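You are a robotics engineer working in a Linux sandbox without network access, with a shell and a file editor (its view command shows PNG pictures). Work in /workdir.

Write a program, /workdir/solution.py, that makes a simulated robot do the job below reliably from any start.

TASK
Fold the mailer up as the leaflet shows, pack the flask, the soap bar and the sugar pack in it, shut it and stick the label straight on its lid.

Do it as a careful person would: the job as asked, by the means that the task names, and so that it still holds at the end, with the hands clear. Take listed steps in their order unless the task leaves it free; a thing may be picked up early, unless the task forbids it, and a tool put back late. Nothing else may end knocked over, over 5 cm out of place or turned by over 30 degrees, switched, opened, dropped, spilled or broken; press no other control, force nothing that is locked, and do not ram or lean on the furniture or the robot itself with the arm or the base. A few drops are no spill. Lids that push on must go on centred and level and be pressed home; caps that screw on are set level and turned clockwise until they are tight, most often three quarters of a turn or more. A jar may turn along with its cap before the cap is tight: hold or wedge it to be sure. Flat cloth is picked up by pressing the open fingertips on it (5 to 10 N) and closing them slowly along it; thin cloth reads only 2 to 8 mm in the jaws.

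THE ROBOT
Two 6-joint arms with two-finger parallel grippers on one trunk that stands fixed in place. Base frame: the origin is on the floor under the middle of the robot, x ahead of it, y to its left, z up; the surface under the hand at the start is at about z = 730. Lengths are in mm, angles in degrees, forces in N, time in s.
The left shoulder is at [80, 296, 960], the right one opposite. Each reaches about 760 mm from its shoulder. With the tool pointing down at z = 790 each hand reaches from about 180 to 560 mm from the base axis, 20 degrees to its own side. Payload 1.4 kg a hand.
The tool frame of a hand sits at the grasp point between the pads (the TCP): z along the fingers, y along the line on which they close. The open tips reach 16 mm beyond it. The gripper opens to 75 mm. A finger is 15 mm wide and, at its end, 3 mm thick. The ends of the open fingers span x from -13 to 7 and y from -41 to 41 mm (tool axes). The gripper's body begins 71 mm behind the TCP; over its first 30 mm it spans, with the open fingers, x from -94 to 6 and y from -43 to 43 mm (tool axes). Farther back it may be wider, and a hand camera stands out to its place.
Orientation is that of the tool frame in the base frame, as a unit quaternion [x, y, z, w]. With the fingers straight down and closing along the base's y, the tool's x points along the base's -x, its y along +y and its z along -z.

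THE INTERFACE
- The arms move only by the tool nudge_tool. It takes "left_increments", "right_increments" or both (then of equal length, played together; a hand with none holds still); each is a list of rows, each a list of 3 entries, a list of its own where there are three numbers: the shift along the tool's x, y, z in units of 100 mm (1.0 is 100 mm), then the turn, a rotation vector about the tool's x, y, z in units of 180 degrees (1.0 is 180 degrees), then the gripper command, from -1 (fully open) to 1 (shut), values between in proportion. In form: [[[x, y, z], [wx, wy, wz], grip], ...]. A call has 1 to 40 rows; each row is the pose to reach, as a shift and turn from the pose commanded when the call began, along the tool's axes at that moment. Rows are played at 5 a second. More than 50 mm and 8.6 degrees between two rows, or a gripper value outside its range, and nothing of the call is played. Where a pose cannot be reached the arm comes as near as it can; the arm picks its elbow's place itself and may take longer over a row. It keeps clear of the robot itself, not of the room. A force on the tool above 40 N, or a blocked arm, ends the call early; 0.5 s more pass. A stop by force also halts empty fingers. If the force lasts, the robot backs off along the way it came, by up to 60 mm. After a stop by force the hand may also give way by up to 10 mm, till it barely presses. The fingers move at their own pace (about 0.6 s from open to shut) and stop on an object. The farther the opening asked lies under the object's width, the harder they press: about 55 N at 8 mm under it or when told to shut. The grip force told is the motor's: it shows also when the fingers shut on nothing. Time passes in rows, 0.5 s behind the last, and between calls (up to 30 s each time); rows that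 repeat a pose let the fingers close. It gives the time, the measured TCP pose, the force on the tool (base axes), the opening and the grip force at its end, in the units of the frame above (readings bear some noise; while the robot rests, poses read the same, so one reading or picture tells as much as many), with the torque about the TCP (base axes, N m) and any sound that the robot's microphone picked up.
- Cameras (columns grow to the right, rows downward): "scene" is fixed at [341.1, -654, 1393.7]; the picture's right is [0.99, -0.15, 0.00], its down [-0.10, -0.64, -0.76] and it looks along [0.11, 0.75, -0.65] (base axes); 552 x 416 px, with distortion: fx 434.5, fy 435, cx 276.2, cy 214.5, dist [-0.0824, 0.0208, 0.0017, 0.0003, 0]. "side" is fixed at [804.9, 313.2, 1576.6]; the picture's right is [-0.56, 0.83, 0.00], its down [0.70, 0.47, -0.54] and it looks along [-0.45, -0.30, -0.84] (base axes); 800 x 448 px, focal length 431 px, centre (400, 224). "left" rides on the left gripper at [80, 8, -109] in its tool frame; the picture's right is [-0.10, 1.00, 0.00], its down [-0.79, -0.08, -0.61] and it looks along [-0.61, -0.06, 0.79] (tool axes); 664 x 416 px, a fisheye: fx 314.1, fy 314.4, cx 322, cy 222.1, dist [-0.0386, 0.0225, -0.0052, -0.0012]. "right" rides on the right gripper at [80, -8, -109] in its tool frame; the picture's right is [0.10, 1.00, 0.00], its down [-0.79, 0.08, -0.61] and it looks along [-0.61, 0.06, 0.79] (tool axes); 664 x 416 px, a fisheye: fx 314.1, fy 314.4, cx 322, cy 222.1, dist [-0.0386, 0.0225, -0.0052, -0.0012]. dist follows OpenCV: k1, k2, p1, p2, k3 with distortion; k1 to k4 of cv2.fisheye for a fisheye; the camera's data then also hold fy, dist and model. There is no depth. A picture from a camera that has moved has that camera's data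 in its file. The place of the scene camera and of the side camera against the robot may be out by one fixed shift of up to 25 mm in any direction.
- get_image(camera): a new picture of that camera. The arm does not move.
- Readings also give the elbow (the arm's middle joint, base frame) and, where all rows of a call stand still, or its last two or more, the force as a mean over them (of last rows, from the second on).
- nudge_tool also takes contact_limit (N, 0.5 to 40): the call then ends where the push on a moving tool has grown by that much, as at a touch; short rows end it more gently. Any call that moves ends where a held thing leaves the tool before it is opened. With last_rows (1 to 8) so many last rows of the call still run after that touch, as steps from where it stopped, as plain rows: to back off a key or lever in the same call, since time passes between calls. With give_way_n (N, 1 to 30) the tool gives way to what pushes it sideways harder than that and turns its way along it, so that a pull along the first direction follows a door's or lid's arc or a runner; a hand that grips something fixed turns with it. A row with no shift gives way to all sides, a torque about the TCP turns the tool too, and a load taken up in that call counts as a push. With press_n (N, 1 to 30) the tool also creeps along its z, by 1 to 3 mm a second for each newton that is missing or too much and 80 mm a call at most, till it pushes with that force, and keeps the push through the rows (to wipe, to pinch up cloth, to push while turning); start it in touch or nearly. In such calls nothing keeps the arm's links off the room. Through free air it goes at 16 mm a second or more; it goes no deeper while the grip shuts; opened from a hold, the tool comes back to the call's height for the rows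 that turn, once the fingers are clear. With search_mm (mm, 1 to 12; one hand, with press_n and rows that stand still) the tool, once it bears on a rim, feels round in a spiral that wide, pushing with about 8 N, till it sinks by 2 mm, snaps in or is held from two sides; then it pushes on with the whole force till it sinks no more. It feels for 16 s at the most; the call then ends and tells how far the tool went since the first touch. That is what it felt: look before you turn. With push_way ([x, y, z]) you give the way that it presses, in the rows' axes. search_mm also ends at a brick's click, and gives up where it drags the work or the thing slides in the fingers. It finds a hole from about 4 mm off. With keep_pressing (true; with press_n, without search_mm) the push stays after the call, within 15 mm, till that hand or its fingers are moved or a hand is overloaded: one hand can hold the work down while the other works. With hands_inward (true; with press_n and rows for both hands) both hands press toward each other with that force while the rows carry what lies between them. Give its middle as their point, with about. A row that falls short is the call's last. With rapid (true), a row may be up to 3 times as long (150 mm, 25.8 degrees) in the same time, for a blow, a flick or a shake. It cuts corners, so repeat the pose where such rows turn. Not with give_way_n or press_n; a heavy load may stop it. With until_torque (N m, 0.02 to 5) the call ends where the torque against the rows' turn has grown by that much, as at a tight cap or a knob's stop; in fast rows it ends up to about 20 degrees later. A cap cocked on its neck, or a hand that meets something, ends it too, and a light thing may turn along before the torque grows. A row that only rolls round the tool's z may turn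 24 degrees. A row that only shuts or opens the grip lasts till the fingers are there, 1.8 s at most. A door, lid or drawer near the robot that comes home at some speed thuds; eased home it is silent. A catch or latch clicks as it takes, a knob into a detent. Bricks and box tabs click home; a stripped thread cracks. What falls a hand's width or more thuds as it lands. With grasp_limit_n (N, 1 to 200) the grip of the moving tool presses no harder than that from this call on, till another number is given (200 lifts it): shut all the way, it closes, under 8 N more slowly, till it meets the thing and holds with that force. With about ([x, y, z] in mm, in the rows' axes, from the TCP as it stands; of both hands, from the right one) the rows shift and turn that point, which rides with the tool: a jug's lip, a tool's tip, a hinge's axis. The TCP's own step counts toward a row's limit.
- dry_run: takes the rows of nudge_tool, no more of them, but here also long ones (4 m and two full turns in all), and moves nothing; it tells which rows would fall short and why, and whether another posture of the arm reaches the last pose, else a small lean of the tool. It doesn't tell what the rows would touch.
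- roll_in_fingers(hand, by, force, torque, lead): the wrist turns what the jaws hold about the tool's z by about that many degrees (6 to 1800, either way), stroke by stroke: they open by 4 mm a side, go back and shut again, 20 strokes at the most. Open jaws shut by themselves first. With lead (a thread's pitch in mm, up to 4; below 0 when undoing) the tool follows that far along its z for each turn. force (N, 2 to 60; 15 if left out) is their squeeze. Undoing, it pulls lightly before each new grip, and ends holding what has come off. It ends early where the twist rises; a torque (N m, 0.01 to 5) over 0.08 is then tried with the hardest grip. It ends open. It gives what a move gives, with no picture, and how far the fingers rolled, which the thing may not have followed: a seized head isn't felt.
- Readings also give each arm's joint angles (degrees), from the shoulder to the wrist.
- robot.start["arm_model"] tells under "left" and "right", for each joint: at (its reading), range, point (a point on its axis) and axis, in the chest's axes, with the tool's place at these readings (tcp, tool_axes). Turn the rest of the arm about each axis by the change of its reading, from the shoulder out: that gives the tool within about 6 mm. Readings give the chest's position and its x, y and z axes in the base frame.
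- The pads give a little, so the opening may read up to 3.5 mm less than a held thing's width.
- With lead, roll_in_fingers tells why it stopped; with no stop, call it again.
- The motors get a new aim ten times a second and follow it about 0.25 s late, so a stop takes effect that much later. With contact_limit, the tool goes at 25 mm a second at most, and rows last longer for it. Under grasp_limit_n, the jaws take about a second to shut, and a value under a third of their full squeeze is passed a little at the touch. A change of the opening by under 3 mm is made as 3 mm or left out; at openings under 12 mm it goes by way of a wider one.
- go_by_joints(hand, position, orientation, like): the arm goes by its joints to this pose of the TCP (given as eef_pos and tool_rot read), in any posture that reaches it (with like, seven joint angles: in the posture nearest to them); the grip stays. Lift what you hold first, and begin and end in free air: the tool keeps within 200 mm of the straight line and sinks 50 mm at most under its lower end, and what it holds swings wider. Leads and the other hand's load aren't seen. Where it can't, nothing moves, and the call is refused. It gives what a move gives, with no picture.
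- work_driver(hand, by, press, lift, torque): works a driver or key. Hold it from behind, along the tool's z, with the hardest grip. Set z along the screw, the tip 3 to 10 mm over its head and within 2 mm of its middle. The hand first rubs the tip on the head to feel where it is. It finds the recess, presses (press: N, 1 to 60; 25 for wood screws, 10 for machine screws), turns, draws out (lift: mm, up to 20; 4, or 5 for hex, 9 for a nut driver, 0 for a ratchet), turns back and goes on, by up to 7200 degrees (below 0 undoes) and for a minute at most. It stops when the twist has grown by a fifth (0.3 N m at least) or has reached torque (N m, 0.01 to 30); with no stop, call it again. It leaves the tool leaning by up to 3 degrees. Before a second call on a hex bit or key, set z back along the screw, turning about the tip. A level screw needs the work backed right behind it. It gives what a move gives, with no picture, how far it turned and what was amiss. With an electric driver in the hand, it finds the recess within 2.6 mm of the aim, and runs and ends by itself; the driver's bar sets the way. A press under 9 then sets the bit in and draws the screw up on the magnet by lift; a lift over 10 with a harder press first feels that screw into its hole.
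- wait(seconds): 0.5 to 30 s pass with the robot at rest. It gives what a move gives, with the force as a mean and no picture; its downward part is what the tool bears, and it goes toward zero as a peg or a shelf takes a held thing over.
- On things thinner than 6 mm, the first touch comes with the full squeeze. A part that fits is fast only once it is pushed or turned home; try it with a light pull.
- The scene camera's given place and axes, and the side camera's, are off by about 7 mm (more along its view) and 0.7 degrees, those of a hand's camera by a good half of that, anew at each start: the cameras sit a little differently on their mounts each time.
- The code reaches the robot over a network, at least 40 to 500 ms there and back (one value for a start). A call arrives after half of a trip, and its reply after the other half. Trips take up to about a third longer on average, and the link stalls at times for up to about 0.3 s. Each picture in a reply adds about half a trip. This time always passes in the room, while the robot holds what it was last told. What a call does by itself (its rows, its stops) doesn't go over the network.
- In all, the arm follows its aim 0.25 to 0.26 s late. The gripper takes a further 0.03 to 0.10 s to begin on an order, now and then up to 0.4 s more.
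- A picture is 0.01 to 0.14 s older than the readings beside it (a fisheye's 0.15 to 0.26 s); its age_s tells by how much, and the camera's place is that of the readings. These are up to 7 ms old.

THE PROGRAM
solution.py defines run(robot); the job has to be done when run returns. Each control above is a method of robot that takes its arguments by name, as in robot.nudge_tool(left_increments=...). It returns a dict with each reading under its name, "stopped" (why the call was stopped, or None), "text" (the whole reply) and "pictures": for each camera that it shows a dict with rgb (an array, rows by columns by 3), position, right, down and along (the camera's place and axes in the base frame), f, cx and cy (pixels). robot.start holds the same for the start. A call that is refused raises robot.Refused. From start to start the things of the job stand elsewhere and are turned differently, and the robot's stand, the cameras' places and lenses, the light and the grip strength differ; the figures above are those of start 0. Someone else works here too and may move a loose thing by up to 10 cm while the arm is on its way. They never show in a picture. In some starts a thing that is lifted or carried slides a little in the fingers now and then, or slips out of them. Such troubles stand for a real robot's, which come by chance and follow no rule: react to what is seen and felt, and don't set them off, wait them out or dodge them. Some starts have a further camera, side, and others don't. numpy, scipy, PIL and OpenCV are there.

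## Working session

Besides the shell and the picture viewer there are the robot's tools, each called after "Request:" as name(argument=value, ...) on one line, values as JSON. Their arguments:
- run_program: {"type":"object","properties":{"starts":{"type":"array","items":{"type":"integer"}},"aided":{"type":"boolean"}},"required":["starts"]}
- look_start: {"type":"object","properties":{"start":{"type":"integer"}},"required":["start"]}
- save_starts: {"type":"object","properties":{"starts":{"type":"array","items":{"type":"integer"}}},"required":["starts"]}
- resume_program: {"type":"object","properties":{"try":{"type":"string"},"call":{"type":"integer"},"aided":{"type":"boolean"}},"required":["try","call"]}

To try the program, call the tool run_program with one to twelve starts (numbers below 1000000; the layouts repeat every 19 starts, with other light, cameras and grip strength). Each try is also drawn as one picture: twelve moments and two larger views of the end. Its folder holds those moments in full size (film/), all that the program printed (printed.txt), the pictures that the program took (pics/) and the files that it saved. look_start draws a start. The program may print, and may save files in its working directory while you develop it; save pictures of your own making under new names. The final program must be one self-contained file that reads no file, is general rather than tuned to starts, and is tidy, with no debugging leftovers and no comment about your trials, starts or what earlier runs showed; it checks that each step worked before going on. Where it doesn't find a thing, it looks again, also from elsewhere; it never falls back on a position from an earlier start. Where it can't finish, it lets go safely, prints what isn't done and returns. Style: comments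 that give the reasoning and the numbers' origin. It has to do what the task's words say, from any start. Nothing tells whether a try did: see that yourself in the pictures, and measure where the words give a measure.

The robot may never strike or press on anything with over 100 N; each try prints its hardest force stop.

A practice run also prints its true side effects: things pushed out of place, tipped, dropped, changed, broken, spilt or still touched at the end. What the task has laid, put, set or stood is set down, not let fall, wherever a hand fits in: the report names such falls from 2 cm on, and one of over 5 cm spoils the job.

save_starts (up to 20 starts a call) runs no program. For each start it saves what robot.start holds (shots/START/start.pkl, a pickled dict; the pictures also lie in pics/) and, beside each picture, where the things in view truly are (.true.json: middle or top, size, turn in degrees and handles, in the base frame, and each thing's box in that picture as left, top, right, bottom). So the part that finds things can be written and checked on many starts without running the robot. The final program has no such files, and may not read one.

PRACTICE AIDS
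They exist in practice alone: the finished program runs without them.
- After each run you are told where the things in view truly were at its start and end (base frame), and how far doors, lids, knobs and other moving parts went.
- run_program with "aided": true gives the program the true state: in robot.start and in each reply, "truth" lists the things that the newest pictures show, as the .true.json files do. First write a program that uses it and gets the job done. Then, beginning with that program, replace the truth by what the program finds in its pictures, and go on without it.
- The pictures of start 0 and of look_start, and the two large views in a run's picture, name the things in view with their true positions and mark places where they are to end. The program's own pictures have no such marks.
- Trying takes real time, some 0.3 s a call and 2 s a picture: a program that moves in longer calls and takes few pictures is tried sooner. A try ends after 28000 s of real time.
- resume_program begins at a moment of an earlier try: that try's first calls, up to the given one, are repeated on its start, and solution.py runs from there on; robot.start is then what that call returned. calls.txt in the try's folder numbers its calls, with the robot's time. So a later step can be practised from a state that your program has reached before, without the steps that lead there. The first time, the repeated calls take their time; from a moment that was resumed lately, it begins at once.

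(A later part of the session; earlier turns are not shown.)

View /workdir/v/a.png

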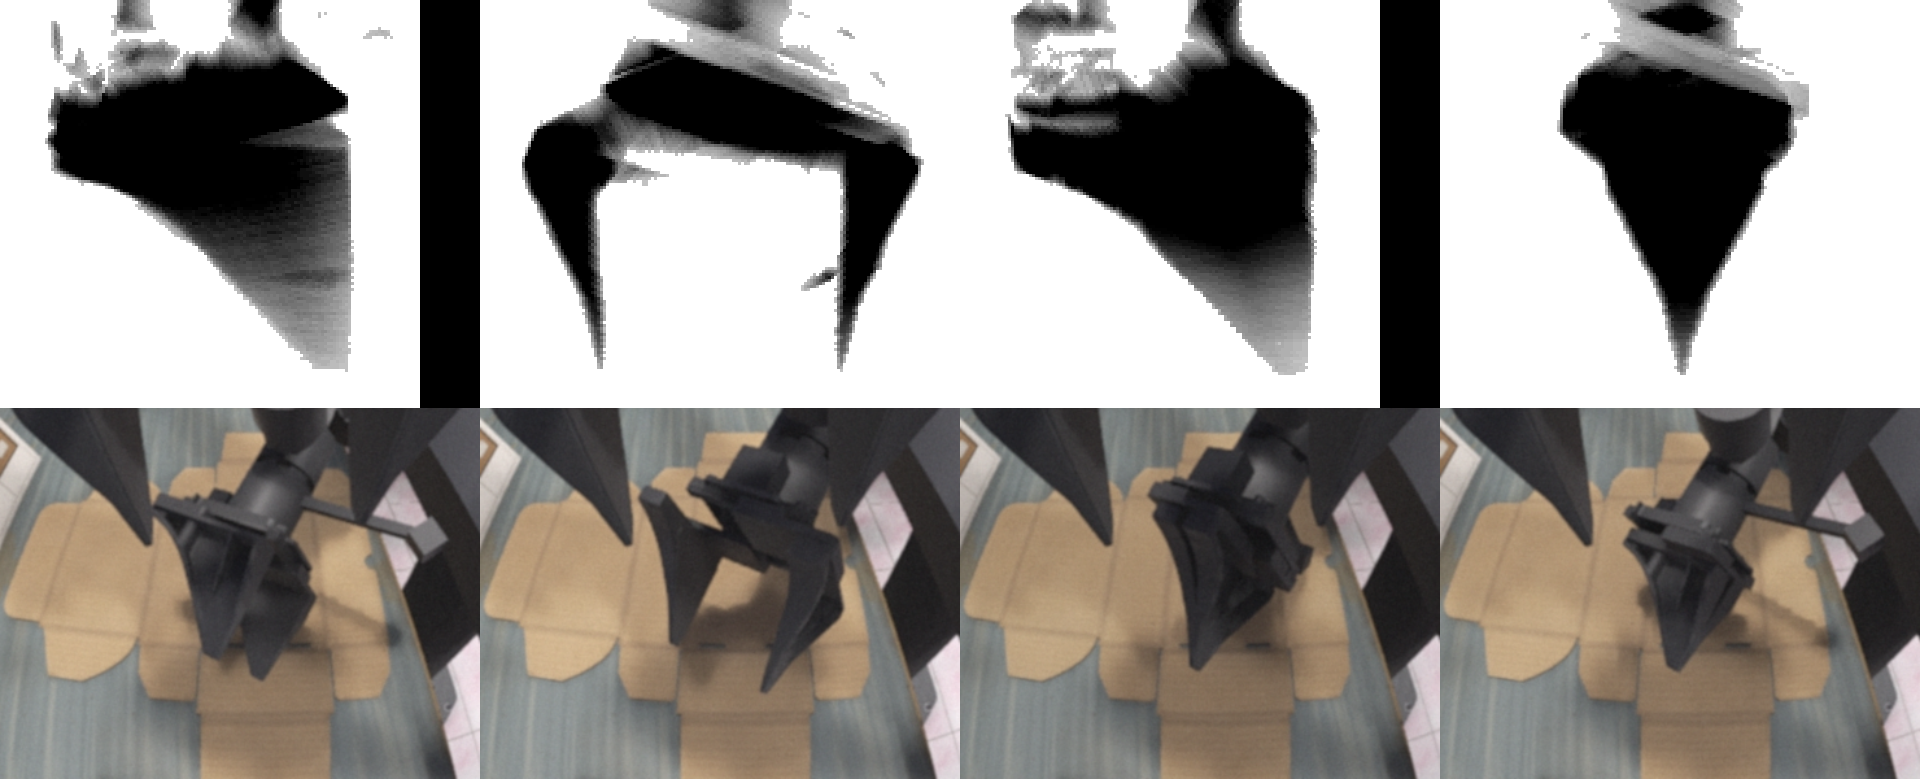

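```bash
cd /workdir && ls -la . src exp tools && cat src/base.py src/cam.py src/model.py
```

```text
.:
total 188
drwxr-xr-x 10 agent agent   4096 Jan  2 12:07 .
drwxr-xr-x 22 root  root    4096 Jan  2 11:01 ..
drwxr-xr-x  2 agent agent   4096 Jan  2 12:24 exp
drwxr-xr-x  2 agent agent   4096 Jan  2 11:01 pics
drwxr-xr-x 10 agent agent   4096 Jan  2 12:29 runs
drwxr-xr-x 21 agent agent   4096 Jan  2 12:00 shots
-rw-r--r--  1 agent agent 145327 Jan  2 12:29 solution.py
drwxr-xr-x  2 agent agent   4096 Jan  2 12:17 src
drwxr-xr-x  3 agent agent   4096 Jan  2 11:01 start0
drwxr-xr-x  2 agent agent   4096 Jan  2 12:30 tools
drwxr-xr-x  2 agent agent   4096 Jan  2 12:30 v

exp:
total 28
drwxr-xr-x  2 agent agent 4096 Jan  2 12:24 .
drwxr-xr-x 10 agent agent 4096 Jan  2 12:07 ..
-rw-r--r--  1 agent agent 1384 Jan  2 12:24 common.py
-rw-r--r--  1 agent agent 2811 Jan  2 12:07 e1.py
-rw-r--r--  1 agent agent 1584 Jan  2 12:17 e2.py
-rw-r--r--  1 agent agent 1704 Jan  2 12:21 e3.py
-rw-r--r--  1 agent agent  474 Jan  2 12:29 e4.py

src:
total 56
drwxr-xr-x  2 agent agent 4096 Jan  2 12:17 .
drwxr-xr-x 10 agent agent 4096 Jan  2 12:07 ..
-rw-r--r--  1 agent agent   29 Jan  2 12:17 ORDER
-rw-r--r--  1 agent agent 5500 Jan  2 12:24 arm.py
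-rw-r--r--  1 agent agent 1848 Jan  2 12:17 base.py
-rw-r--r--  1 agent agent 4501 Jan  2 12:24 bot.py
-rw-r--r--  1 agent agent 3103 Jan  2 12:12 cam.py
-rw-r--r--  1 agent agent 2873 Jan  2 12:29 dev.py
-rw-r--r--  1 agent agent 4789 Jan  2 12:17 model.py
-rw-r--r--  1 agent agent 8030 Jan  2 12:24 track.py

tools:
total 44
drwxr-xr-x  2 agent agent 4096 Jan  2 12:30 .
drwxr-xr-x 10 agent agent 4096 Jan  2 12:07 ..
-rw-r--r--  1 agent agent 1168 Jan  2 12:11 an1.py
-rw-r--r--  1 agent agent  643 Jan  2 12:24 build.py
-rw-r--r--  1 agent agent 3712 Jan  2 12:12 bundle.py
-rw-r--r--  1 agent agent 2234 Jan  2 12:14 cal1.py
-rw-r--r--  1 agent agent 1798 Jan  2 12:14 cal2.py
-rw-r--r--  1 agent agent 2049 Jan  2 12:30 carve.py
-rw-r--r--  1 agent agent 1407 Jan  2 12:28 lib.py
-rw-r--r--  1 agent agent 1740 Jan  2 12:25 mock.py
-rw-r--r--  1 agent agent  110 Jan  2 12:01 show.py
import numpy as np
import cv2
from scipy.ndimage import gaussian_filter1d
from scipy.optimize import least_squares
from scipy.spatial.transform import Rotation

HANDS = ('left', 'right')
TABLE = 730.0
DOWN = np.diag([-1.0, 1.0, -1.0])      # tool pointing down, camera towards the robot


class Failure(Exception):
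    """A step could not be done or did not hold."""


# ---------------------------------------------------------------- geometry

def from_rotvec(w):
    return cv2.Rodrigues(np.asarray(w, float))[0]


def rotvec(R):
    return Rotation.from_matrix(R).as_rotvec()


def rot(axis, deg):
    return from_rotvec(np.eye(3)['xyz'.index(axis)] * np.radians(deg))


def pose(p=(0, 0, 0), R=None):
    T = np.eye(4)
    T[:3, 3] = p
    if R is not None:
        T[:3, :3] = R
    return T


def twist(v):
    """A small pose from a shift (mm) and a rotation vector (degrees)."""
    return pose(v[:3], from_rotvec(np.radians(v[3:])))


def untwist(T):
    return np.r_[T[:3, 3], np.degrees(rotvec(T[:3, :3]))]


def turn_about(point, axis, deg):
    R = from_rotvec(np.asarray(axis, float) * np.radians(deg))
    return pose(point - R @ point, R)


def inv(T):
    return pose(-T[:3, :3].T @ T[:3, 3], T[:3, :3].T)


def apply(T, pts):
    return np.asarray(pts, float) @ T[:3, :3].T + T[:3, 3]


def unit(v):
    v = np.asarray(v, float)
    return v / (np.linalg.norm(v, axis=-1, keepdims=True) + 1e-12)


def between(A, B, t):
    R = A[:3, :3] @ from_rotvec(t * rotvec(A[:3, :3].T @ B[:3, :3]))
    return pose(A[:3, 3] + t * (B[:3, 3] - A[:3, 3]), R)


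def gap(A, B):
    """Distance (mm) and angle (degrees) between two poses."""
    cosine = (np.trace(A[:3, :3].T @ B[:3, :3]) - 1) / 2
    return np.linalg.norm(A[:3, 3] - B[:3, 3]), np.degrees(np.arccos(np.clip(cosine, -1, 1)))


def wrap(deg):
    return (deg + 180) % 360 - 180


class Picture:
    """One camera picture with its lens; T is the camera's pose (x right, y down, z along)."""

    def __init__(self, data, T=None):
        self.rgb = np.ascontiguousarray(data['rgb'])
        self.f = np.array([data['f'], data.get('fy', data['f'])], float)
        self.c = np.array([data['cx'], data['cy']], float)
        self.model = data.get('model', 'pinhole')
        self.dist = np.array(data.get('dist', np.zeros(5)), float)
        axes = np.array([data['right'], data['down'], data['along']], float).T
        self.given = pose(data['position'], Rotation.from_matrix(axes).as_matrix())
        self.T = self.given if T is None else T
        self.size = np.array(self.rgb.shape[1::-1])

    def pixels(self, pts):
        """Pixels of points given in the camera's frame, and which of them fall in the picture."""
        x, y, z = np.moveaxis(pts, -1, 0)
        k = self.dist
        if self.model == 'fisheye':
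            r = np.hypot(x, y) + 1e-9
            t = np.arctan2(r, z)
            ok = t < 1.08
            t2 = np.minimum(t, 1.5) ** 2
            s = t * (1 + t2 * (k[0] + t2 * (k[1] + t2 * (k[2] + t2 * k[3])))) / r
            uv = np.stack([x * s, y * s], -1)
        else:
            ok = z > 10
            x, y = x / np.maximum(z, 10), y / np.maximum(z, 10)
            r2 = np.minimum(x * x + y * y, 1.5)
            s = 1 + r2 * (k[0] + r2 * (k[1] + r2 * k[4]))
            uv = np.stack([x * s + 2 * k[2] * x * y + k[3] * (r2 + 2 * x * x),
                           y * s + k[2] * (r2 + 2 * y * y) + 2 * k[3] * x * y], -1)
        uv = uv * self.f + self.c
        return uv, ok & np.all((uv >= 0) & (uv <= self.size - 1), -1)

    def project(self, pts, T=None):
        return self.pixels(apply(inv(self.T if T is None else T), pts))

    def rays(self, uv):
        """Unit rays, in the camera's frame, through these pixels."""
        d = (np.asarray(uv, float) - self.c) / self.f
        k = self.dist
        if self.model == 'fisheye':
            r = np.linalg.norm(d, axis=-1) + 1e-9
            t = r.copy()
            for _ in range(6):
                t2 = t * t
                t = r / (1 + t2 * (k[0] + t2 * (k[1] + t2 * (k[2] + t2 * k[3]))))
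            return np.concatenate([d * (np.sin(t) / r)[..., None], np.cos(t)[..., None]], -1)
        p = np.concatenate([d, np.ones(d.shape[:-1] + (1,))], -1)
        for _ in range(6):
            p[..., :2] -= ((self.pixels(p * 100)[0] - self.c) / self.f - d)
        return p / np.linalg.norm(p, axis=-1, keepdims=True)

    def on_plane(self, uv, z):
        """Where the rays through these pixels meet the level plane at height z."""
        d = self.rays(uv) @ self.T[:3, :3].T
        return self.T[:3, 3] + d * ((z - self.T[2, 3]) / np.minimum(d[..., 2:], -1e-3))

    def sample(self, pts, image=None):
        """The picture's colours at a grid of base-frame points, and which of them it shows."""
        uv, ok = self.project(pts)
        uv = uv.astype(np.float32)
        return cv2.remap(self.rgb if image is None else image, uv[..., 0], uv[..., 1], cv2.INTER_LINEAR), ok


# ---------------------------------------------------------------- the mailer
# Mailer frame: origin under the middle of the floor panel, X to the right, Y to the back, Z up.
# Outlines are those of the flat blank in mm, measured in rectified close-up pictures.

CARD = 3.0


class Panel:
    """A rigid piece of the blank, hinged to its parent along a crease."""

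    def __init__(self, parent, at, out, outline):
        self.parent = parent
        self.out = np.array([*out, 0.0])                 # from the crease into the panel
        self.at = self.out * at + [0, 0, CARD / 2]       # a point on the crease
        self.axis = np.cross(self.out, [0, 0, 1.0])      # a positive turn raises the panel
        self.outline = np.array(outline, float)
        if cv2.contourArea(self.outline.astype(np.float32), True) < 0:
            self.outline = self.outline[::-1]


def make_panels():
    def across(half):
        return half + [(-x, y) for x, y in half[::-1]]

    def along(half):
        return half + [(x, -y) for x, y in half[::-1]]

    panels = {
        'floor': Panel(None, 0, (0, 1), across([(103.3, -59), (103.3, 59)])),
        'front': Panel('floor', 59, (0, -1), across([(101.5, -59), (101.5, -123), (11, -123), (7.8, -115.2), (1, -112)])),
        'back': Panel('floor', 59, (0, 1), across([(101.5, 59), (101.5, 122.3)])),
        'lid': Panel('back', 122, (0, 1), across([(94, 122.3), (94, 239)])),
        'tuck': Panel('lid', 237.3, (0, 1), across([(89, 239), (89, 277), (86.3, 287), (79, 294.3), (69, 297)])),
    }
    ear = [(101.5, 62.8), (152.5, 62.8), (156.5, 66.7), (156.5, 105), (131.5, 119), (101.5, 120.8)]
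    wing = [(94, 126), (100, 126.5), (112, 131.5), (130, 148.5), (147.8, 174.5), (147.8, 213.2), (94, 232.5)]
    for side, s in (('left', -1), ('right', 1)):
        for name, parent, at, outline in (
                ('front ear', 'front', 99.9, [(x, -y) for x, y in ear]),
                ('back ear', 'back', 99.9, ear),
                ('wing', 'lid', 92.1, wing),
                ('outer', 'floor', 103.3, along([(103.3, 61), (167.5, 61)])),
                ('top', side + ' outer', 166.3, along([(167.5, 57), (174, 56.8)])),
                ('inner', side + ' top', 173.1, along([(174, 56.8), (236.8, 53.8)]))):
            panels[side + ' ' + name] = Panel(parent, at, (s, 0), [(s * x, y) for x, y in outline])
    return panels


PANELS = make_panels()
CREASES = list(PANELS)[1:]
SLOTS = [[(sx * x, sy * y) for x, y in ((95.8, 18.8), (95.8, 43.7), (100.3, 43.7), (100.3, 18.8))]
         for sx in (-1, 1) for sy in (-1, 1)]


def panel_poses(M, angles):
    """Where each panel's flat outline has got to, for the mailer's pose and its crease angles."""
    poses = {'floor': M}
    for name in CREASES:
        p = PANELS[name]
        poses[name] = poses[p.parent] @ turn_about(p.at, p.axis, angles.get(name, 0.0))
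    return poses


def inside(polygon, pts):
    """Even-odd test of many points against one polygon."""
    x, y = pts[..., 0], pts[..., 1]
    result = np.zeros(x.shape, bool)
    for (x0, y0), (x1, y1) in zip(polygon, np.roll(polygon, -1, 0)):
        if y0 != y1:
            result ^= ((y0 > y) != (y1 > y)) & (x < x0 + (y - y0) * (x1 - x0) / (y1 - y0))
    return result


def make_edges(step=4.0):
    """Points along all panel borders: panel number, place, outward normal."""
    rows = []
    for k, (name, panel) in enumerate(PANELS.items()):
        loops = [panel.outline]
        if name == 'floor':
            loops += [Panel(None, 0, (0, 1), slot).outline[::-1] for slot in SLOTS]
        for loop in loops:
            for a, b in zip(loop, np.roll(loop, -1, 0)):
                length = np.linalg.norm(b - a)
                d = (b - a) / length
                if length > 4:
                    n = max(int(length / step), 1)
                    rows += [[k, *(a + (b - a) * (i + 0.5) / n), d[1], -d[0]] for i in range(n)]
    rows = np.array(rows)
    return rows[:, 0].astype(int), rows[:, 1:3], rows[:, 3:5]


EDGE_PANEL, EDGE_AT, EDGE_OUT = make_edges()


def first_hit(poses, eye, pts):
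    """For rays from the eye through pts: how far off the nearest panel is met, and which (-1: none)."""
    rays = unit(pts - eye)
    best = np.full(len(pts), np.inf)
    which = np.full(len(pts), -1)
    for k, (name, panel) in enumerate(PANELS.items()):
        T = poses[name]
        e = (eye - T[:3, 3]) @ T[:3, :3]
        d = rays @ T[:3, :3]
        t = ((CARD if e[2] > CARD / 2 else 0) - e[2]) / np.where(np.abs(d[:, 2]) < 1e-9, 1e-9, d[:, 2])
        at = e[:2] + d[:, :2] * t[:, None]
        hit = (t > 0) & (t < best) & inside(panel.outline, at)
        if name == 'floor':
            hit &= ~inside(SLOTS[-1], np.abs(at))
        best[hit], which[hit] = t[hit], k
    return best, which
```

```bash
cd /workdir && cat src/arm.py src/track.py src/bot.py
```

```text
# ---------------------------------------------------------------- the arms

# What lies between a motor reading and the true pose of hand and camera: name, number of values,
# their spread. The task gives "some millimetres and mostly 2 to 6 degrees" for their sum.
ARM_ERRORS = (('zero', 6, (1.5, 1.5, 1.5, 3, 3, 3)),     # joint zeros, degrees
              ('gain', 6, 0.7),                          # degrees per radian of travel
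              ('sag', 6, (0.01, 0.05, 0.1, 0.6, 0.6, 0.01)),   # degrees per N m of gravity
              ('play', 6, 0.07),                         # degrees behind the motor, beyond 0.1
              ('foot', 6, (6, 6, 4, 0.8, 0.8, 0.01)),    # the arm's mount on the trunk
              ('links', 4, 1.2),                         # mm
              ('mount', 6, (3, 3, 4, 0.4, 0.4, 0.4)))    # the camera on the hand
ARM_SPREAD = np.concatenate([np.broadcast_to(s, n) for _, n, s in ARM_ERRORS])
ARM_SPLIT = np.cumsum([n for _, n, _ in ARM_ERRORS])[:-1]


class Arm:
    """Kinematics of one arm, and what it was last told and last read."""
    USED = [0, 1, 3, 4, 5, 6]       # the model's third joint is a dummy

    def __init__(self, start, hand):
        self.hand = hand
        model = start['arm_model'][hand]
        chest = np.array(start['chest position'], float)
        self.at = np.array(model['at'])[self.USED]
        self.range = np.array(model['range'])[self.USED]
        self.point = np.array(model['point'])[self.USED] + chest
        self.axis = unit(np.array(model['axis'])[self.USED])
        self.home = pose(model['tcp'] + chest, Rotation.from_matrix(np.array(model['tool_axes']).T).as_matrix())
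        self.lens = inv(self.home) @ Picture(start['pictures'][hand]).given
        self.errors = np.zeros(len(ARM_SPREAD))
        self.q = self.at.copy()             # motor readings
        self.told = self.at.copy()          # the command, as joint angles
        self.goal = self.at.copy()          # where the last move was meant to end
        self.way = np.zeros(6)              # which way each joint last ran
        # How far each joint stays behind its command, running backwards and forwards (degrees).
        self.lag = np.array([[0.45, 1.55, 1.05, 0.75, 0.78, 0.7], [0.45, 1.25, 0.75, 0.75, 0.78, 0.7]])
        self.opening = self.width = 75.0
        self.squeeze = 0.0

    def chain(self, q):
        T = np.eye(4)
        points, axes = np.empty((6, 3)), np.empty((6, 3))
        for j in range(6):
            points[j] = T[:3, :3] @ self.point[j] + T[:3, 3]
            axes[j] = T[:3, :3] @ self.axis[j]
            T = T @ turn_about(self.point[j], self.axis[j], q[j] - self.at[j])
        return T @ self.home, points, axes

    def read_pose(self, q):
        """The pose that the robot itself reckons for these joint angles."""
        return self.chain(q)[0]

    def true_pose(self, q=None, way=None, errors=None):
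        q = self.q if q is None else q
        way = self.way if way is None else way
        zero, gain, sag, play, foot, links, _ = np.split(self.errors if errors is None else errors, ARM_SPLIT)
        T, p, a = self.chain(q)
        # Rough link weights (N) are enough: they only shape the sag, whose size is fitted.
        weights = np.array([0, 12, 10, 4.5, 4, 7.5])
        centres = np.array([p[0], (p[1] + p[2]) / 2, (p[2] + p[3]) / 2, p[4], p[5], apply(T, [-38, 0, -100])])
        arms = (np.cumsum((weights[:, None] * centres)[::-1], 0)[::-1] - np.cumsum(weights[::-1])[::-1, None] * p) / 1000
        torque = arms[:, 0] * a[:, 1] - arms[:, 1] * a[:, 0]
        T, p, a = self.chain(q + zero + gain * np.radians(q - self.at) + sag * torque - (0.1 + play) * way)
        T[:3, 3] += links[:3] @ unit(p[2:5] - p[1:4]) + links[3] * a[1]
        return pose(p[0]) @ twist(foot) @ pose(-p[0]) @ T

    def camera(self, q=None, way=None, errors=None):
        errors = self.errors if errors is None else errors
        return self.true_pose(q, way, errors) @ self.lens @ twist(errors[-6:])

    def jacobian(self, q):
        T, p, a = self.chain(q)
        return np.vstack([np.cross(a, T[:3, 3] - p).T, a.T])

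    def solve(self, T, q, forward=None):
        """Joint angles near q that give pose T, and the miss that is left (mm)."""
        forward = forward or (lambda joints: self.true_pose(joints, 0))
        low, high = self.range[:, 0] + 2.5, self.range[:, 1] - 2.5      # room for the friction lead
        low[2] = 24                                                     # the elbow is straight at 14
        q = np.array(q, float)
        for _ in range(30):
            now = forward(q)
            e = np.r_[T[:3, 3] - now[:3, 3], 200 * rotvec(T[:3, :3] @ now[:3, :3].T)]
            if np.linalg.norm(e) < 0.05:
                break
            J = self.jacobian(q) * np.array([1, 1, 1, 200, 200, 200])[:, None]
            step = np.degrees(np.linalg.solve(J.T @ J + 25 * np.eye(6), J.T @ e))
            new = np.clip(q + step / max(1, np.abs(step).max() / 25), low, high)
            if np.abs(new - q).max() < 1e-3:
                break
            q = new
        return q, np.linalg.norm(e)

    def take_reading(self, reply):
        q = np.array(reply[self.hand + '_joint angles'], float)[self.USED]
        self.way = np.clip(self.way + (q - self.q) / 0.15, -1, 1)
        self.q = q
        self.width = reply[self.hand + '_grip_width']
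        self.squeeze = reply[self.hand + '_grip_force']
        self.force = np.array(reply[self.hand + '_force'], float)


# ---------------------------------------------------------------- following the mailer in pictures

def profiles(image, uv, normals, offsets):
    """Image values along a line through each pixel."""
    grid = (uv[:, None] + normals[:, None] * offsets[None, :, None]).astype(np.float32)
    return cv2.remap(image, grid[..., 0], grid[..., 1], cv2.INTER_LINEAR, borderMode=cv2.BORDER_REPLICATE)


CARD_COLOUR = np.array([190, 161, 117], np.float32)      # lit card, after white balance


def balance(picture, pts):
    """White-balance a picture on the card, which is expected at most of these points."""
    uv, ok = picture.project(pts)
    colours = cv2.blur(picture.rgb, (3, 3))[uv[ok, 1].astype(int), uv[ok, 0].astype(int)] + 1.0
    warmth = np.log(colours[:, 0] / colours[:, 2])
    # Whatever the cast, card is this warm; table and hands are 0.4 colder than the card.
    colours = colours[(warmth > 0.2) & (warmth < 0.75) & (colours[:, 1] > 50)]
    gains = np.ones(3)
    if len(colours) > 20:
        colours = colours[colours[:, 1] >= np.median(colours[:, 1])]
        gains = CARD_COLOUR / np.median(colours, 0)
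    picture.colour = picture.rgb * gains.astype(np.float32)


class Tracker:
    """A Kalman filter over the arms' errors, the fixed cameras' errors and the mailer's state."""

    def __init__(self, arms):
        self.arms = arms
        spreads = {'left': ARM_SPREAD, 'right': ARM_SPREAD,
                   'scene': [14, 14, 16, 0.7, 0.7, 0.7], 'side': [14, 14, 16, 0.7, 0.7, 0.7],
                   'mailer': [30, 30, 0.01, 0.01, 0.01, 6] + [0.01] * len(CREASES)}
        ends = np.cumsum([len(s) for s in spreads.values()])
        self.block = {name: np.arange(end - len(s), end) for (name, s), end in zip(spreads.items(), ends)}
        self.x = np.zeros(ends[-1])
        self.P = np.diag(np.concatenate(list(spreads.values())) ** 2)

    @staticmethod
    def unpack(y):
        M = pose([y[0], y[1], TABLE + y[2]], rot('z', y[5]) @ from_rotvec(np.radians([y[3], y[4], 0])))
        return M, dict(zip(CREASES, y[6:]))

    @property
    def M(self):
        return self.unpack(self.x[self.block['mailer']])[0]

    @property
    def angles(self):
        return self.unpack(self.x[self.block['mailer']])[1]

    def expect(self, index, value, spread):
        """Forget what was known of one number of the state."""
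        self.P[index, :] = self.P[:, index] = 0
        self.P[index, index] = spread ** 2
        self.x[index] = value

    def camera(self, name, picture):
        """The camera's expected pose, and how it changes with the state."""
        block = self.block[name]
        H = np.zeros((6, len(self.x)))
        if name in HANDS:
            def place(errors):
                return self.arms[name].camera(picture.q, picture.way, errors)
        else:
            def place(errors):
                return picture.given @ twist(errors)
        C = place(self.x[block])
        for i, step in zip(block, np.eye(len(block)) * 0.01):
            H[:, i] = untwist(inv(C) @ place(self.x[block] + step)) / 0.01
        return C, H

    def edge_points(self, y, C, chosen, height):
        """Border points in the camera's frame; y holds the camera's correction and the mailer's state."""
        poses = np.array(list(panel_poses(*self.unpack(y[6:])).values()))
        T = (inv(C @ twist(y[:6])) @ poses)[EDGE_PANEL[chosen]]
        return np.einsum('nij,nj->ni', T[:, :3], np.c_[EDGE_AT[chosen], height, np.ones(len(chosen))])

    def outline(self, y, C, picture):
        """The border points that should stand against something other than card."""
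        poses = panel_poses(*self.unpack(y[6:]))
        T = np.array(list(poses.values()))[EDGE_PANEL]
        camera = C @ twist(y[:6])
        eye = camera[:3, 3]
        above = np.einsum('ni,ni->n', eye - T[:, :3, 3], T[:, :3, 2]) > CARD / 2
        height = np.where(above, CARD, 0)
        pts = np.einsum('nij,nj->ni', T[:, :3], np.c_[EDGE_AT, height, np.ones(len(T))])
        out = np.einsum('nij,nj->ni', T[:, :3, :2], EDGE_OUT)
        uv, ok = picture.project(pts, camera)
        along = unit(picture.project(pts + np.cross(out, T[:, :3, 2]), camera)[0] - uv)
        normal = np.c_[along[:, 1], -along[:, 0]]
        normal *= np.sign(np.einsum('ni,ni->n', picture.project(pts + out, camera)[0] - uv, normal))[:, None]
        reach = np.linalg.norm(pts - eye, axis=1)
        ok &= first_hit(poses, eye, pts - out * 0.5)[0] > reach - 6
        ok &= first_hit(poses, eye, eye + picture.rays(uv + 2.5 * normal) @ camera[:3, :3].T)[1] < 0
        chosen = np.flatnonzero(ok)
        return chosen, height[chosen], uv[chosen], normal[chosen]

    @staticmethod
    def find_edges(picture, uv, normal, reach):
        """Offsets (px) along the normals to the nearest strong step from card to something else."""
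        limit = np.ceil(reach.max()) + 3
        s = np.arange(-limit, limit + 0.1, 0.5)
        colour = profiles(picture.colour, uv, normal, s)
        red, green, blue = np.moveaxis(colour, -1, 0)
        warmth = (red - blue) / (red + blue + 20)
        drop = -2 * gaussian_filter1d(red - 1.1 * blue, 1.5, axis=1, order=1)
        good = (np.roll(warmth, 5, 1) > 0.16) & (np.roll(warmth, -4, 1) < 0.14) & (np.abs(s) <= reach[:, None])
        good &= (np.roll(green, -6, 1) > 62) | (reach[:, None] < 4)
        score = np.where(good, drop, 0) * np.exp(-0.5 * (s / reach[:, None]) ** 2)
        k = np.clip(score.argmax(1), 1, len(s) - 2)
        i = np.arange(len(k))
        a, b, c = drop[i, k - 1], drop[i, k], drop[i, k + 1]
        return s[k] + 0.5 * np.clip(0.5 * (a - c) / np.minimum(a - 2 * b + c, -1e-6), -1, 1), score[i, k] > 3

    def observe(self, name, picture):
        """Fit the model to one picture and take the result into the state. Returns the points that fit."""
        C, H = self.camera(name, picture)
        picture.T = C
        T = np.array(list(panel_poses(self.M, self.angles).values()))[EDGE_PANEL]
        balance(picture, np.einsum('nij,nj->ni', T[:, :3, :2], EDGE_AT - 20 * EDGE_OUT) + T[:, :3, 3])
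        mailer = self.block['mailer']
        H = np.vstack([H, np.eye(len(self.x))[mailer]])
        y0 = np.r_[np.zeros(6), self.x[mailer]]
        prior = H @ self.P @ H.T
        if name in HANDS:
            prior[:6, :6] += np.diag([0.4] * 3 + [0.1] * 3) ** 2      # what the arm model leaves over
        firmness = np.linalg.inv(prior)
        y, spread = y0.copy(), prior
        for shrink in (1, 0.6, 0.35, 0.2, 0.1, 0.05, 0.02, 0, 0):
            chosen, height, uv, normal = self.outline(y, C, picture)
            if len(chosen) < 10:
                return 0
            J = np.array([np.einsum('ni,ni->n', picture.pixels(self.edge_points(y + d, C, chosen, height))[0] - uv, normal)
                          for d in np.eye(len(y)) * 0.01]).T / 0.01
            doubt = np.sqrt(np.einsum('ni,ij,nj->n', J, prior, J))
            reach = np.clip(2 * shrink * np.minimum(doubt, 22), 2, 44)
            offset, found = self.find_edges(picture, uv, normal, reach)
            step = np.zeros(len(y))
            for _ in range(6):
                # Neighbouring points share their errors, so each counts as if it were 1 px uncertain.
                weight = found / (1 + ((offset - J @ step) / (reach / 4)) ** 2) / (reach / 2) ** 2
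                spread = np.linalg.inv(J.T @ (J * weight[:, None]) + firmness)
                step = spread @ (J.T @ (weight * offset) - firmness @ (y - y0))
            y = y + step
        fitting = int(np.sum(found & (np.abs(offset - J @ step) < 1)))
        picture.T = C @ twist(y[:6])
        picture.fit = (fitting, len(chosen), (y - y0) @ firmness @ (y - y0), y[:6])
        if fitting < 0.3 * len(chosen):
            return 0
        gain = self.P @ H.T @ firmness
        self.x += gain @ (y - y0)
        self.P -= gain @ (prior - spread) @ gain.T
        self.P = (self.P + self.P.T) / 2
        for hand in HANDS:
            self.arms[hand].errors = self.x[self.block[hand]]
        return fitting


# ---------------------------------------------------------------- moving

class Bot:
    """Moves the hands along true poses, making up for the arms' errors and friction."""

    def __init__(self, robot):
        self.robot = robot
        self.arms = {hand: Arm(robot.start, hand) for hand in HANDS}
        self.tracker = Tracker(self.arms)
        self.cameras = list(robot.start['pictures'])
        self.read(robot.start)

    def read(self, reply):
        self.reply = reply
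        for arm in self.arms.values():
            arm.take_reading(reply)

    def anchor(self, hand, T):
        """Go to a pose by the joints: after this the robot's command is known exactly."""
        arm = self.arms[hand]
        q = arm.solve(T, arm.q)[0]
        told = arm.read_pose(q)
        self.robot.go_by_joints(hand=hand, position=told[:3, 3].tolist(),
                                orientation=Rotation.from_matrix(told[:3, :3]).as_quat().tolist())
        arm.told = arm.goal = q
        self.read(self.robot.wait(seconds=0.5))

    def picture(self, name, data=None):
        picture = Picture(data or self.robot.get_image(camera=name)['pictures'][name])
        if name in HANDS:
            picture.q, picture.way = self.arms[name].q, self.arms[name].way
        picture.T = self.tracker.camera(name, picture)[0]
        return picture

    def look(self, name):
        picture = self.picture(name)
        picture.fitting = self.tracker.observe(name, picture)
        return picture

    def send(self, commands, openings, **options):
        """Play rows of commanded joint angles; returns False if the robot stopped them early."""
        count = len(next(iter(commands.values())))
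        for first in range(0, count, 40):
            rows = {}
            for hand, joints in commands.items():
                arm = self.arms[hand]
                back = inv(arm.read_pose(arm.told))
                rows[hand + '_increments'] = []
                for q, opening in zip(joints[first:first + 40], openings[hand][first:first + 40]):
                    step = untwist(back @ arm.read_pose(q))
                    rows[hand + '_increments'].append([(step[:3] / 100).tolist(), (step[3:] / 180).tolist(), 1 - opening / 37.5])
                    arm.told, arm.opening = q, opening
            self.read(self.robot.nudge_tool(**rows, **options))
            if self.reply['stopped'] or 'out of reach' in self.reply['text']:
                return False
        return True

    def lead(self, arm, joints):
        """Commands that run ahead of these joint angles by each joint's friction lag."""
        commands, reached = [], arm.q
        for q in joints:
            way = np.clip((q - reached) / 0.15, -1, 1)
            commands.append(q + way * np.where(way > 0, arm.lag[1], arm.lag[0]))
            reached = np.where(np.abs(way) == 1, q, reached)
        return commands

    def move(self, paths, openings=None, speed=25, hold=2, **options):
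        """Lead each hand through its poses, all in step; speed is in mm per row (5 rows a second)."""
        openings = openings or {}
        paths = {hand: [self.arms[hand].true_pose(self.arms[hand].goal, 0)] + list(path) for hand, path in paths.items()}
        joints = {hand: [] for hand in paths}
        for leg in range(len(next(iter(paths.values()))) - 1):
            gaps = np.array([gap(path[leg], path[leg + 1]) for path in paths.values()]).max(0)
            count = int(max(gaps[0] / speed, gaps[1] / min(5, speed / 2))) + 1
            for hand, path in paths.items():
                arm = self.arms[hand]
                for i in range(count):
                    T = between(path[leg], path[leg + 1], (i + 1) / count)
                    q, miss = arm.solve(T, joints[hand][-1] if joints[hand] else arm.goal)
                    if miss > 3:
                        raise Failure(f'the {hand} hand cannot reach {T[:3, 3].round()} {q.round()}')
                    joints[hand].append(q)
        commands, widths = {}, {}
        for hand, qs in joints.items():
            arm = self.arms[hand]
            commands[hand] = self.lead(arm, qs)
            commands[hand] += commands[hand][-1:] * hold
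            widths[hand] = [openings.get(hand, arm.opening)] * len(commands[hand])
            arm.goal = qs[-1]
        return self.send(commands, widths, **options)

    def go(self, hand, *path, opening=None, **options):
        return self.move({hand: path}, {} if opening is None else {hand: opening}, **options)
```

```bash
cd /workdir && cat src/dev.py exp/common.py tools/build.py tools/mock.py tools/lib.py
```

```text
import pickle, json, time, base64, zlib, traceback
np.set_printoptions(precision=2, suppress=True, linewidth=200)
class Dev:
    """development wrapper: logs all calls"""
    def __init__(s, robot):
        s.r = robot; s.start = robot.start; s.Refused = robot.Refused; s.n = N0; s.txt = open('log.txt', 'w'); s.bot = None
        s.log = [('start', {}, robot.start, {})]; s.truth = {}; s.note(robot.start)
    def note(s, r):
        s.fresh = []
        for t in r.get('truth') or []:
            s.truth[t['name']] = t; s.fresh.append(t['name'])
    def say(s, *a):
        print(f'[{s.n}]', *a, file=s.txt); s.txt.flush()
    def angles(s):
        m = s.truth.get('mailer', {})
        return f"M{m.get('centre')} {m.get('yaw')} t{m.get('tilt')} " + ' '.join(f"{''.join(w[0] for w in n.split()[1:])}={s.truth[n]['now']:.0f}" for n in sorted(s.fresh) if 'now' in s.truth[n])
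    def __getattr__(s, name):
        f = getattr(s.r, name)
        def call(**kw):
            r = f(**kw); s.n += 1; s.note(r)
            ex = {}
            if s.bot: ex = {h: dict(told=a.told.copy(), goal=a.goal.copy(), q=a.q.copy(), way=a.way.copy()) for h, a in s.bot.arms.items()}; ex['x'] = s.bot.tracker.x.copy()
            s.log.append((name, kw, r, ex))
            odd = [l for l in r['text'].split('\n') if not l.startswith(('time', 'left_', 'right_', 'chest', 'taken')) and 'joints allow' not in l]
            if odd or r['stopped']: s.say('ODD', r['stopped'], odd)
            return r
        return call
    def mark(s, name):
        b = s.bot; b.robot = None; rep = b.reply; b.reply = None
        import copy
        def plain(o):
            if isinstance(o, (Bot, Arm, Tracker)): return ('OBJ', type(o).__name__, {k: plain(v) for k, v in o.__dict__.items() if not (isinstance(o, Tracker) and k == 'arms')})
            if isinstance(o, dict): return {k: plain(v) for k, v in o.items()}
            if isinstance(o, Picture): return None
            return o
        pickle.dump((s.n, plain(b)), open(f'mark_{name}.pkl', 'wb')); b.robot = s; b.reply = rep
        s.say('MARK', name)
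    def restore(s):
        def build(o):
            if isinstance(o, tuple) and len(o) == 3 and isinstance(o[0], str) and o[0] == 'OBJ':
                x = object.__new__(globals()[o[1]]); x.__dict__.update({k: build(v) for k, v in o[2].items()}); return x
            if isinstance(o, dict): return {k: build(v) for k, v in o.items()}
            return o
        b = build(pickle.loads(zlib.decompress(base64.b64decode(STATE)))[1]); b.tracker.arms = b.arms; b.robot = s; s.bot = b; b.reply = s.start
        return b
    def save(s):
        pickle.dump(s.log, open('log.pkl', 'wb'))

def run(robot):
    d = Dev(robot)
    try:
        experiment(d)
    except Exception:
        d.say(traceback.format_exc()); print(traceback.format_exc()[-600:])
    finally:
        d.save()

def ori(yaw, pitch=0, side=0, roll=0):
    return rot('z', yaw) @ rot('y', -pitch) @ rot('x', side) @ rot('z', roll) @ DOWN

def report(d, b, h):
    a = b.arms[h]
    d.say(h, 'err', (a.true_pose()[:3,3]-a.true_pose(a.goal,0)[:3,3]).round(1), 'lag', a.told-a.q, 'F', a.force)

def looker(d, b):
    tr = b.tracker
    def look(c, data=None):
        p = b.picture(c, data); tr.observe(c, p); f = getattr(p, 'fit', (0,0,0,np.zeros(6)))
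        d.say('look', c, f[0], f[1], round(float(f[2]),1), f[3], tr.x[tr.block['mailer'][[0,1,5]]]); return p
    return look

def calibrate(d, b):
    tr = b.tracker; look = looker(d, b)
    m = d.truth['mailer']; tr.x[tr.block['mailer'][[0,1,5]]] = [*m['centre'][:2], m['yaw']]
    for c in ('scene', 'side', 'right', 'left'): look(c, d.start['pictures'][c])
    b.anchor('left', pose([300, 400, 960], ori(0)))
    b.anchor('right', pose([300, -200, 940], ori(0)))
    for h, sg in (('right', -1), ('left', 1)):
        for p, o in (([330,sg*80,900],(0,0,0)), ([420,sg*20,830],(10,15,50)), ([300,sg*20,830],(-10,-15,-50)), ([440,sg*120,820],(25,0,0)), ([330,sg*-30,800],(-10,0,0)), ([350,sg*100,850],(0,25,sg*80))):
            az = np.degrees(np.arctan2(p[1]-sg*300, p[0]-60))
            b.go(h, pose(p, ori(az, *o))); look(h)
        b.go(h, pose([300, sg*200, 950], ori(0)), pose([300, sg*380, 950], ori(0)))
    look('scene'); look('side')
import sys,glob,pickle,base64,zlib
parts=open('/workdir/src/ORDER').read().split()
s=''.join(open(f'/workdir/src/{n}.py').read() for n in parts)
s+='\nN0 = 0\nSTATE = None\n'
if len(sys.argv)>2:
    f=glob.glob(f'/workdir/runs/{int(sys.argv[2]):03d}_*/mark_{sys.argv[3]}.pkl')[0]; raw=open(f,'rb').read()
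    n=pickle.loads(raw)[0]; print('resume',f.split('/')[-2],'call',n)
    s+=f'N0 = {n}\nSTATE = {base64.b64encode(zlib.compress(raw))!r}\n'
s+=open('/workdir/src/dev.py').read()+open('/workdir/exp/common.py').read()+open(f'/workdir/exp/{sys.argv[1]}.py').read()
compile(s,'solution.py','exec'); open('/workdir/solution.py','w').write(s)
"""kinematic dry run of solution.py: prints reach failures"""
import os,sys,pickle,glob,numpy as np
os.makedirs('/tmp/mock',exist_ok=True); os.chdir('/tmp/mock')
g={'__name__':'sol'}; exec(compile(open('/workdir/solution.py').read(),'solution.py','exec'),g)
st=pickle.load(open(f'/workdir/shots/{sys.argv[1] if len(sys.argv)>1 else 12}/start.pkl','rb'))
st['truth']=[t for f in glob.glob(f'/workdir/shots/{sys.argv[1] if len(sys.argv)>1 else 12}/pics/*.true.json') for t in __import__('json').load(open(f))['things']]
class R:
    start=st; Refused=Exception
    def reply(s):
        r={k:v for k,v in st.items() if k not in('pictures','arm_model')}; r['text']=''
        for h,a in s.d.bot.arms.items():
            r[h+'_joint angles']=np.insert(a.goal,2,0); r[h+'_grip_width']=a.opening
        return r
    def nudge_tool(s,**k):
        for h in('left','right'):
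            rows=k.get(h+'_increments')
            if rows:
                v=np.array([[0]*6]+[np.r_[np.array(r[0])*100,np.array(r[1])*180] for r in rows])
                m=np.max([g['gap'](g['twist'](a),g['twist'](b)) for a,b in zip(v,v[1:])],0)
                if m[0]>50 or m[1]>8.6: print('ROW TOO LONG',m)
        return s.reply()
    def wait(s,**k): return s.reply()
    def go_by_joints(s,**k): return s.reply()
    def get_image(s,camera): return dict(text='',stopped=None,pictures={camera:st['pictures'][camera]})
g['Tracker'].observe=lambda s,n,p,*a,**k:(setattr(p,'fit',(999,999,0,np.zeros(6))),999)[1]
g['MOCK']=True
r=R(); d=g['Dev'](r); r.d=d
try: g['experiment'](d); print('mock ok, calls',d.n-g['N0'])
except Exception:
    import traceback; t=traceback.format_exc().split('\n'); print('\n'.join([l for l in t if '~' not in l and '^' not in l][-8:]))
import pickle,sys,json,glob,os
import numpy as np
np.set_printoptions(precision=2,suppress=True,linewidth=170)
def _load(*names):
    for n in names: exec(compile(open(f'/workdir/src/{n}.py').read(),f'/workdir/src/{n}.py','exec'),globals())
_load(*open('/workdir/src/ORDER').read().split())
def log(run):
    return pickle.load(open(glob.glob(f'/workdir/runs/{run:03d}_*/log.pkl')[0],'rb'))
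def save(im,name='a'): cv2.imwrite(f'/workdir/v/{name}.png',np.ascontiguousarray(im[...,::-1] if im.ndim==3 else im))
def sheet(ims,n):
    h=max(i.shape[0] for i in ims); w=max(i.shape[1] for i in ims)
    ims=[np.pad(i,((0,h-i.shape[0]),(0,w-i.shape[1]),(0,0))) for i in ims]
    ims+=[ims[0]*0]*(-len(ims)%n)
    return np.vstack([np.hstack(ims[i:i+n]) for i in range(0,len(ims),n)])
def bot_from(run,mark):
    def build(o):
        if isinstance(o,tuple) and len(o)==3 and isinstance(o[0],str) and o[0]=='OBJ':
            x=object.__new__(globals()[o[1]]); x.__dict__.update({k:build(v) for k,v in o[2].items()}); return x
        if isinstance(o,dict): return {k:build(v) for k,v in o.items()}
        return o
    b=build(pickle.load(open(glob.glob(f'/workdir/runs/{run:03d}_*/mark_{mark}.pkl')[0],'rb'))[1]); b.tracker.arms=b.arms; return b
def set_state(b,ex):
    b.tracker.x=ex['x'].copy()
    for h in HANDS:
        a=b.arms[h]; a.q=ex[h]['q']; a.way=ex[h]['way']; a.errors=ex['x'][b.tracker.block[h]]
```

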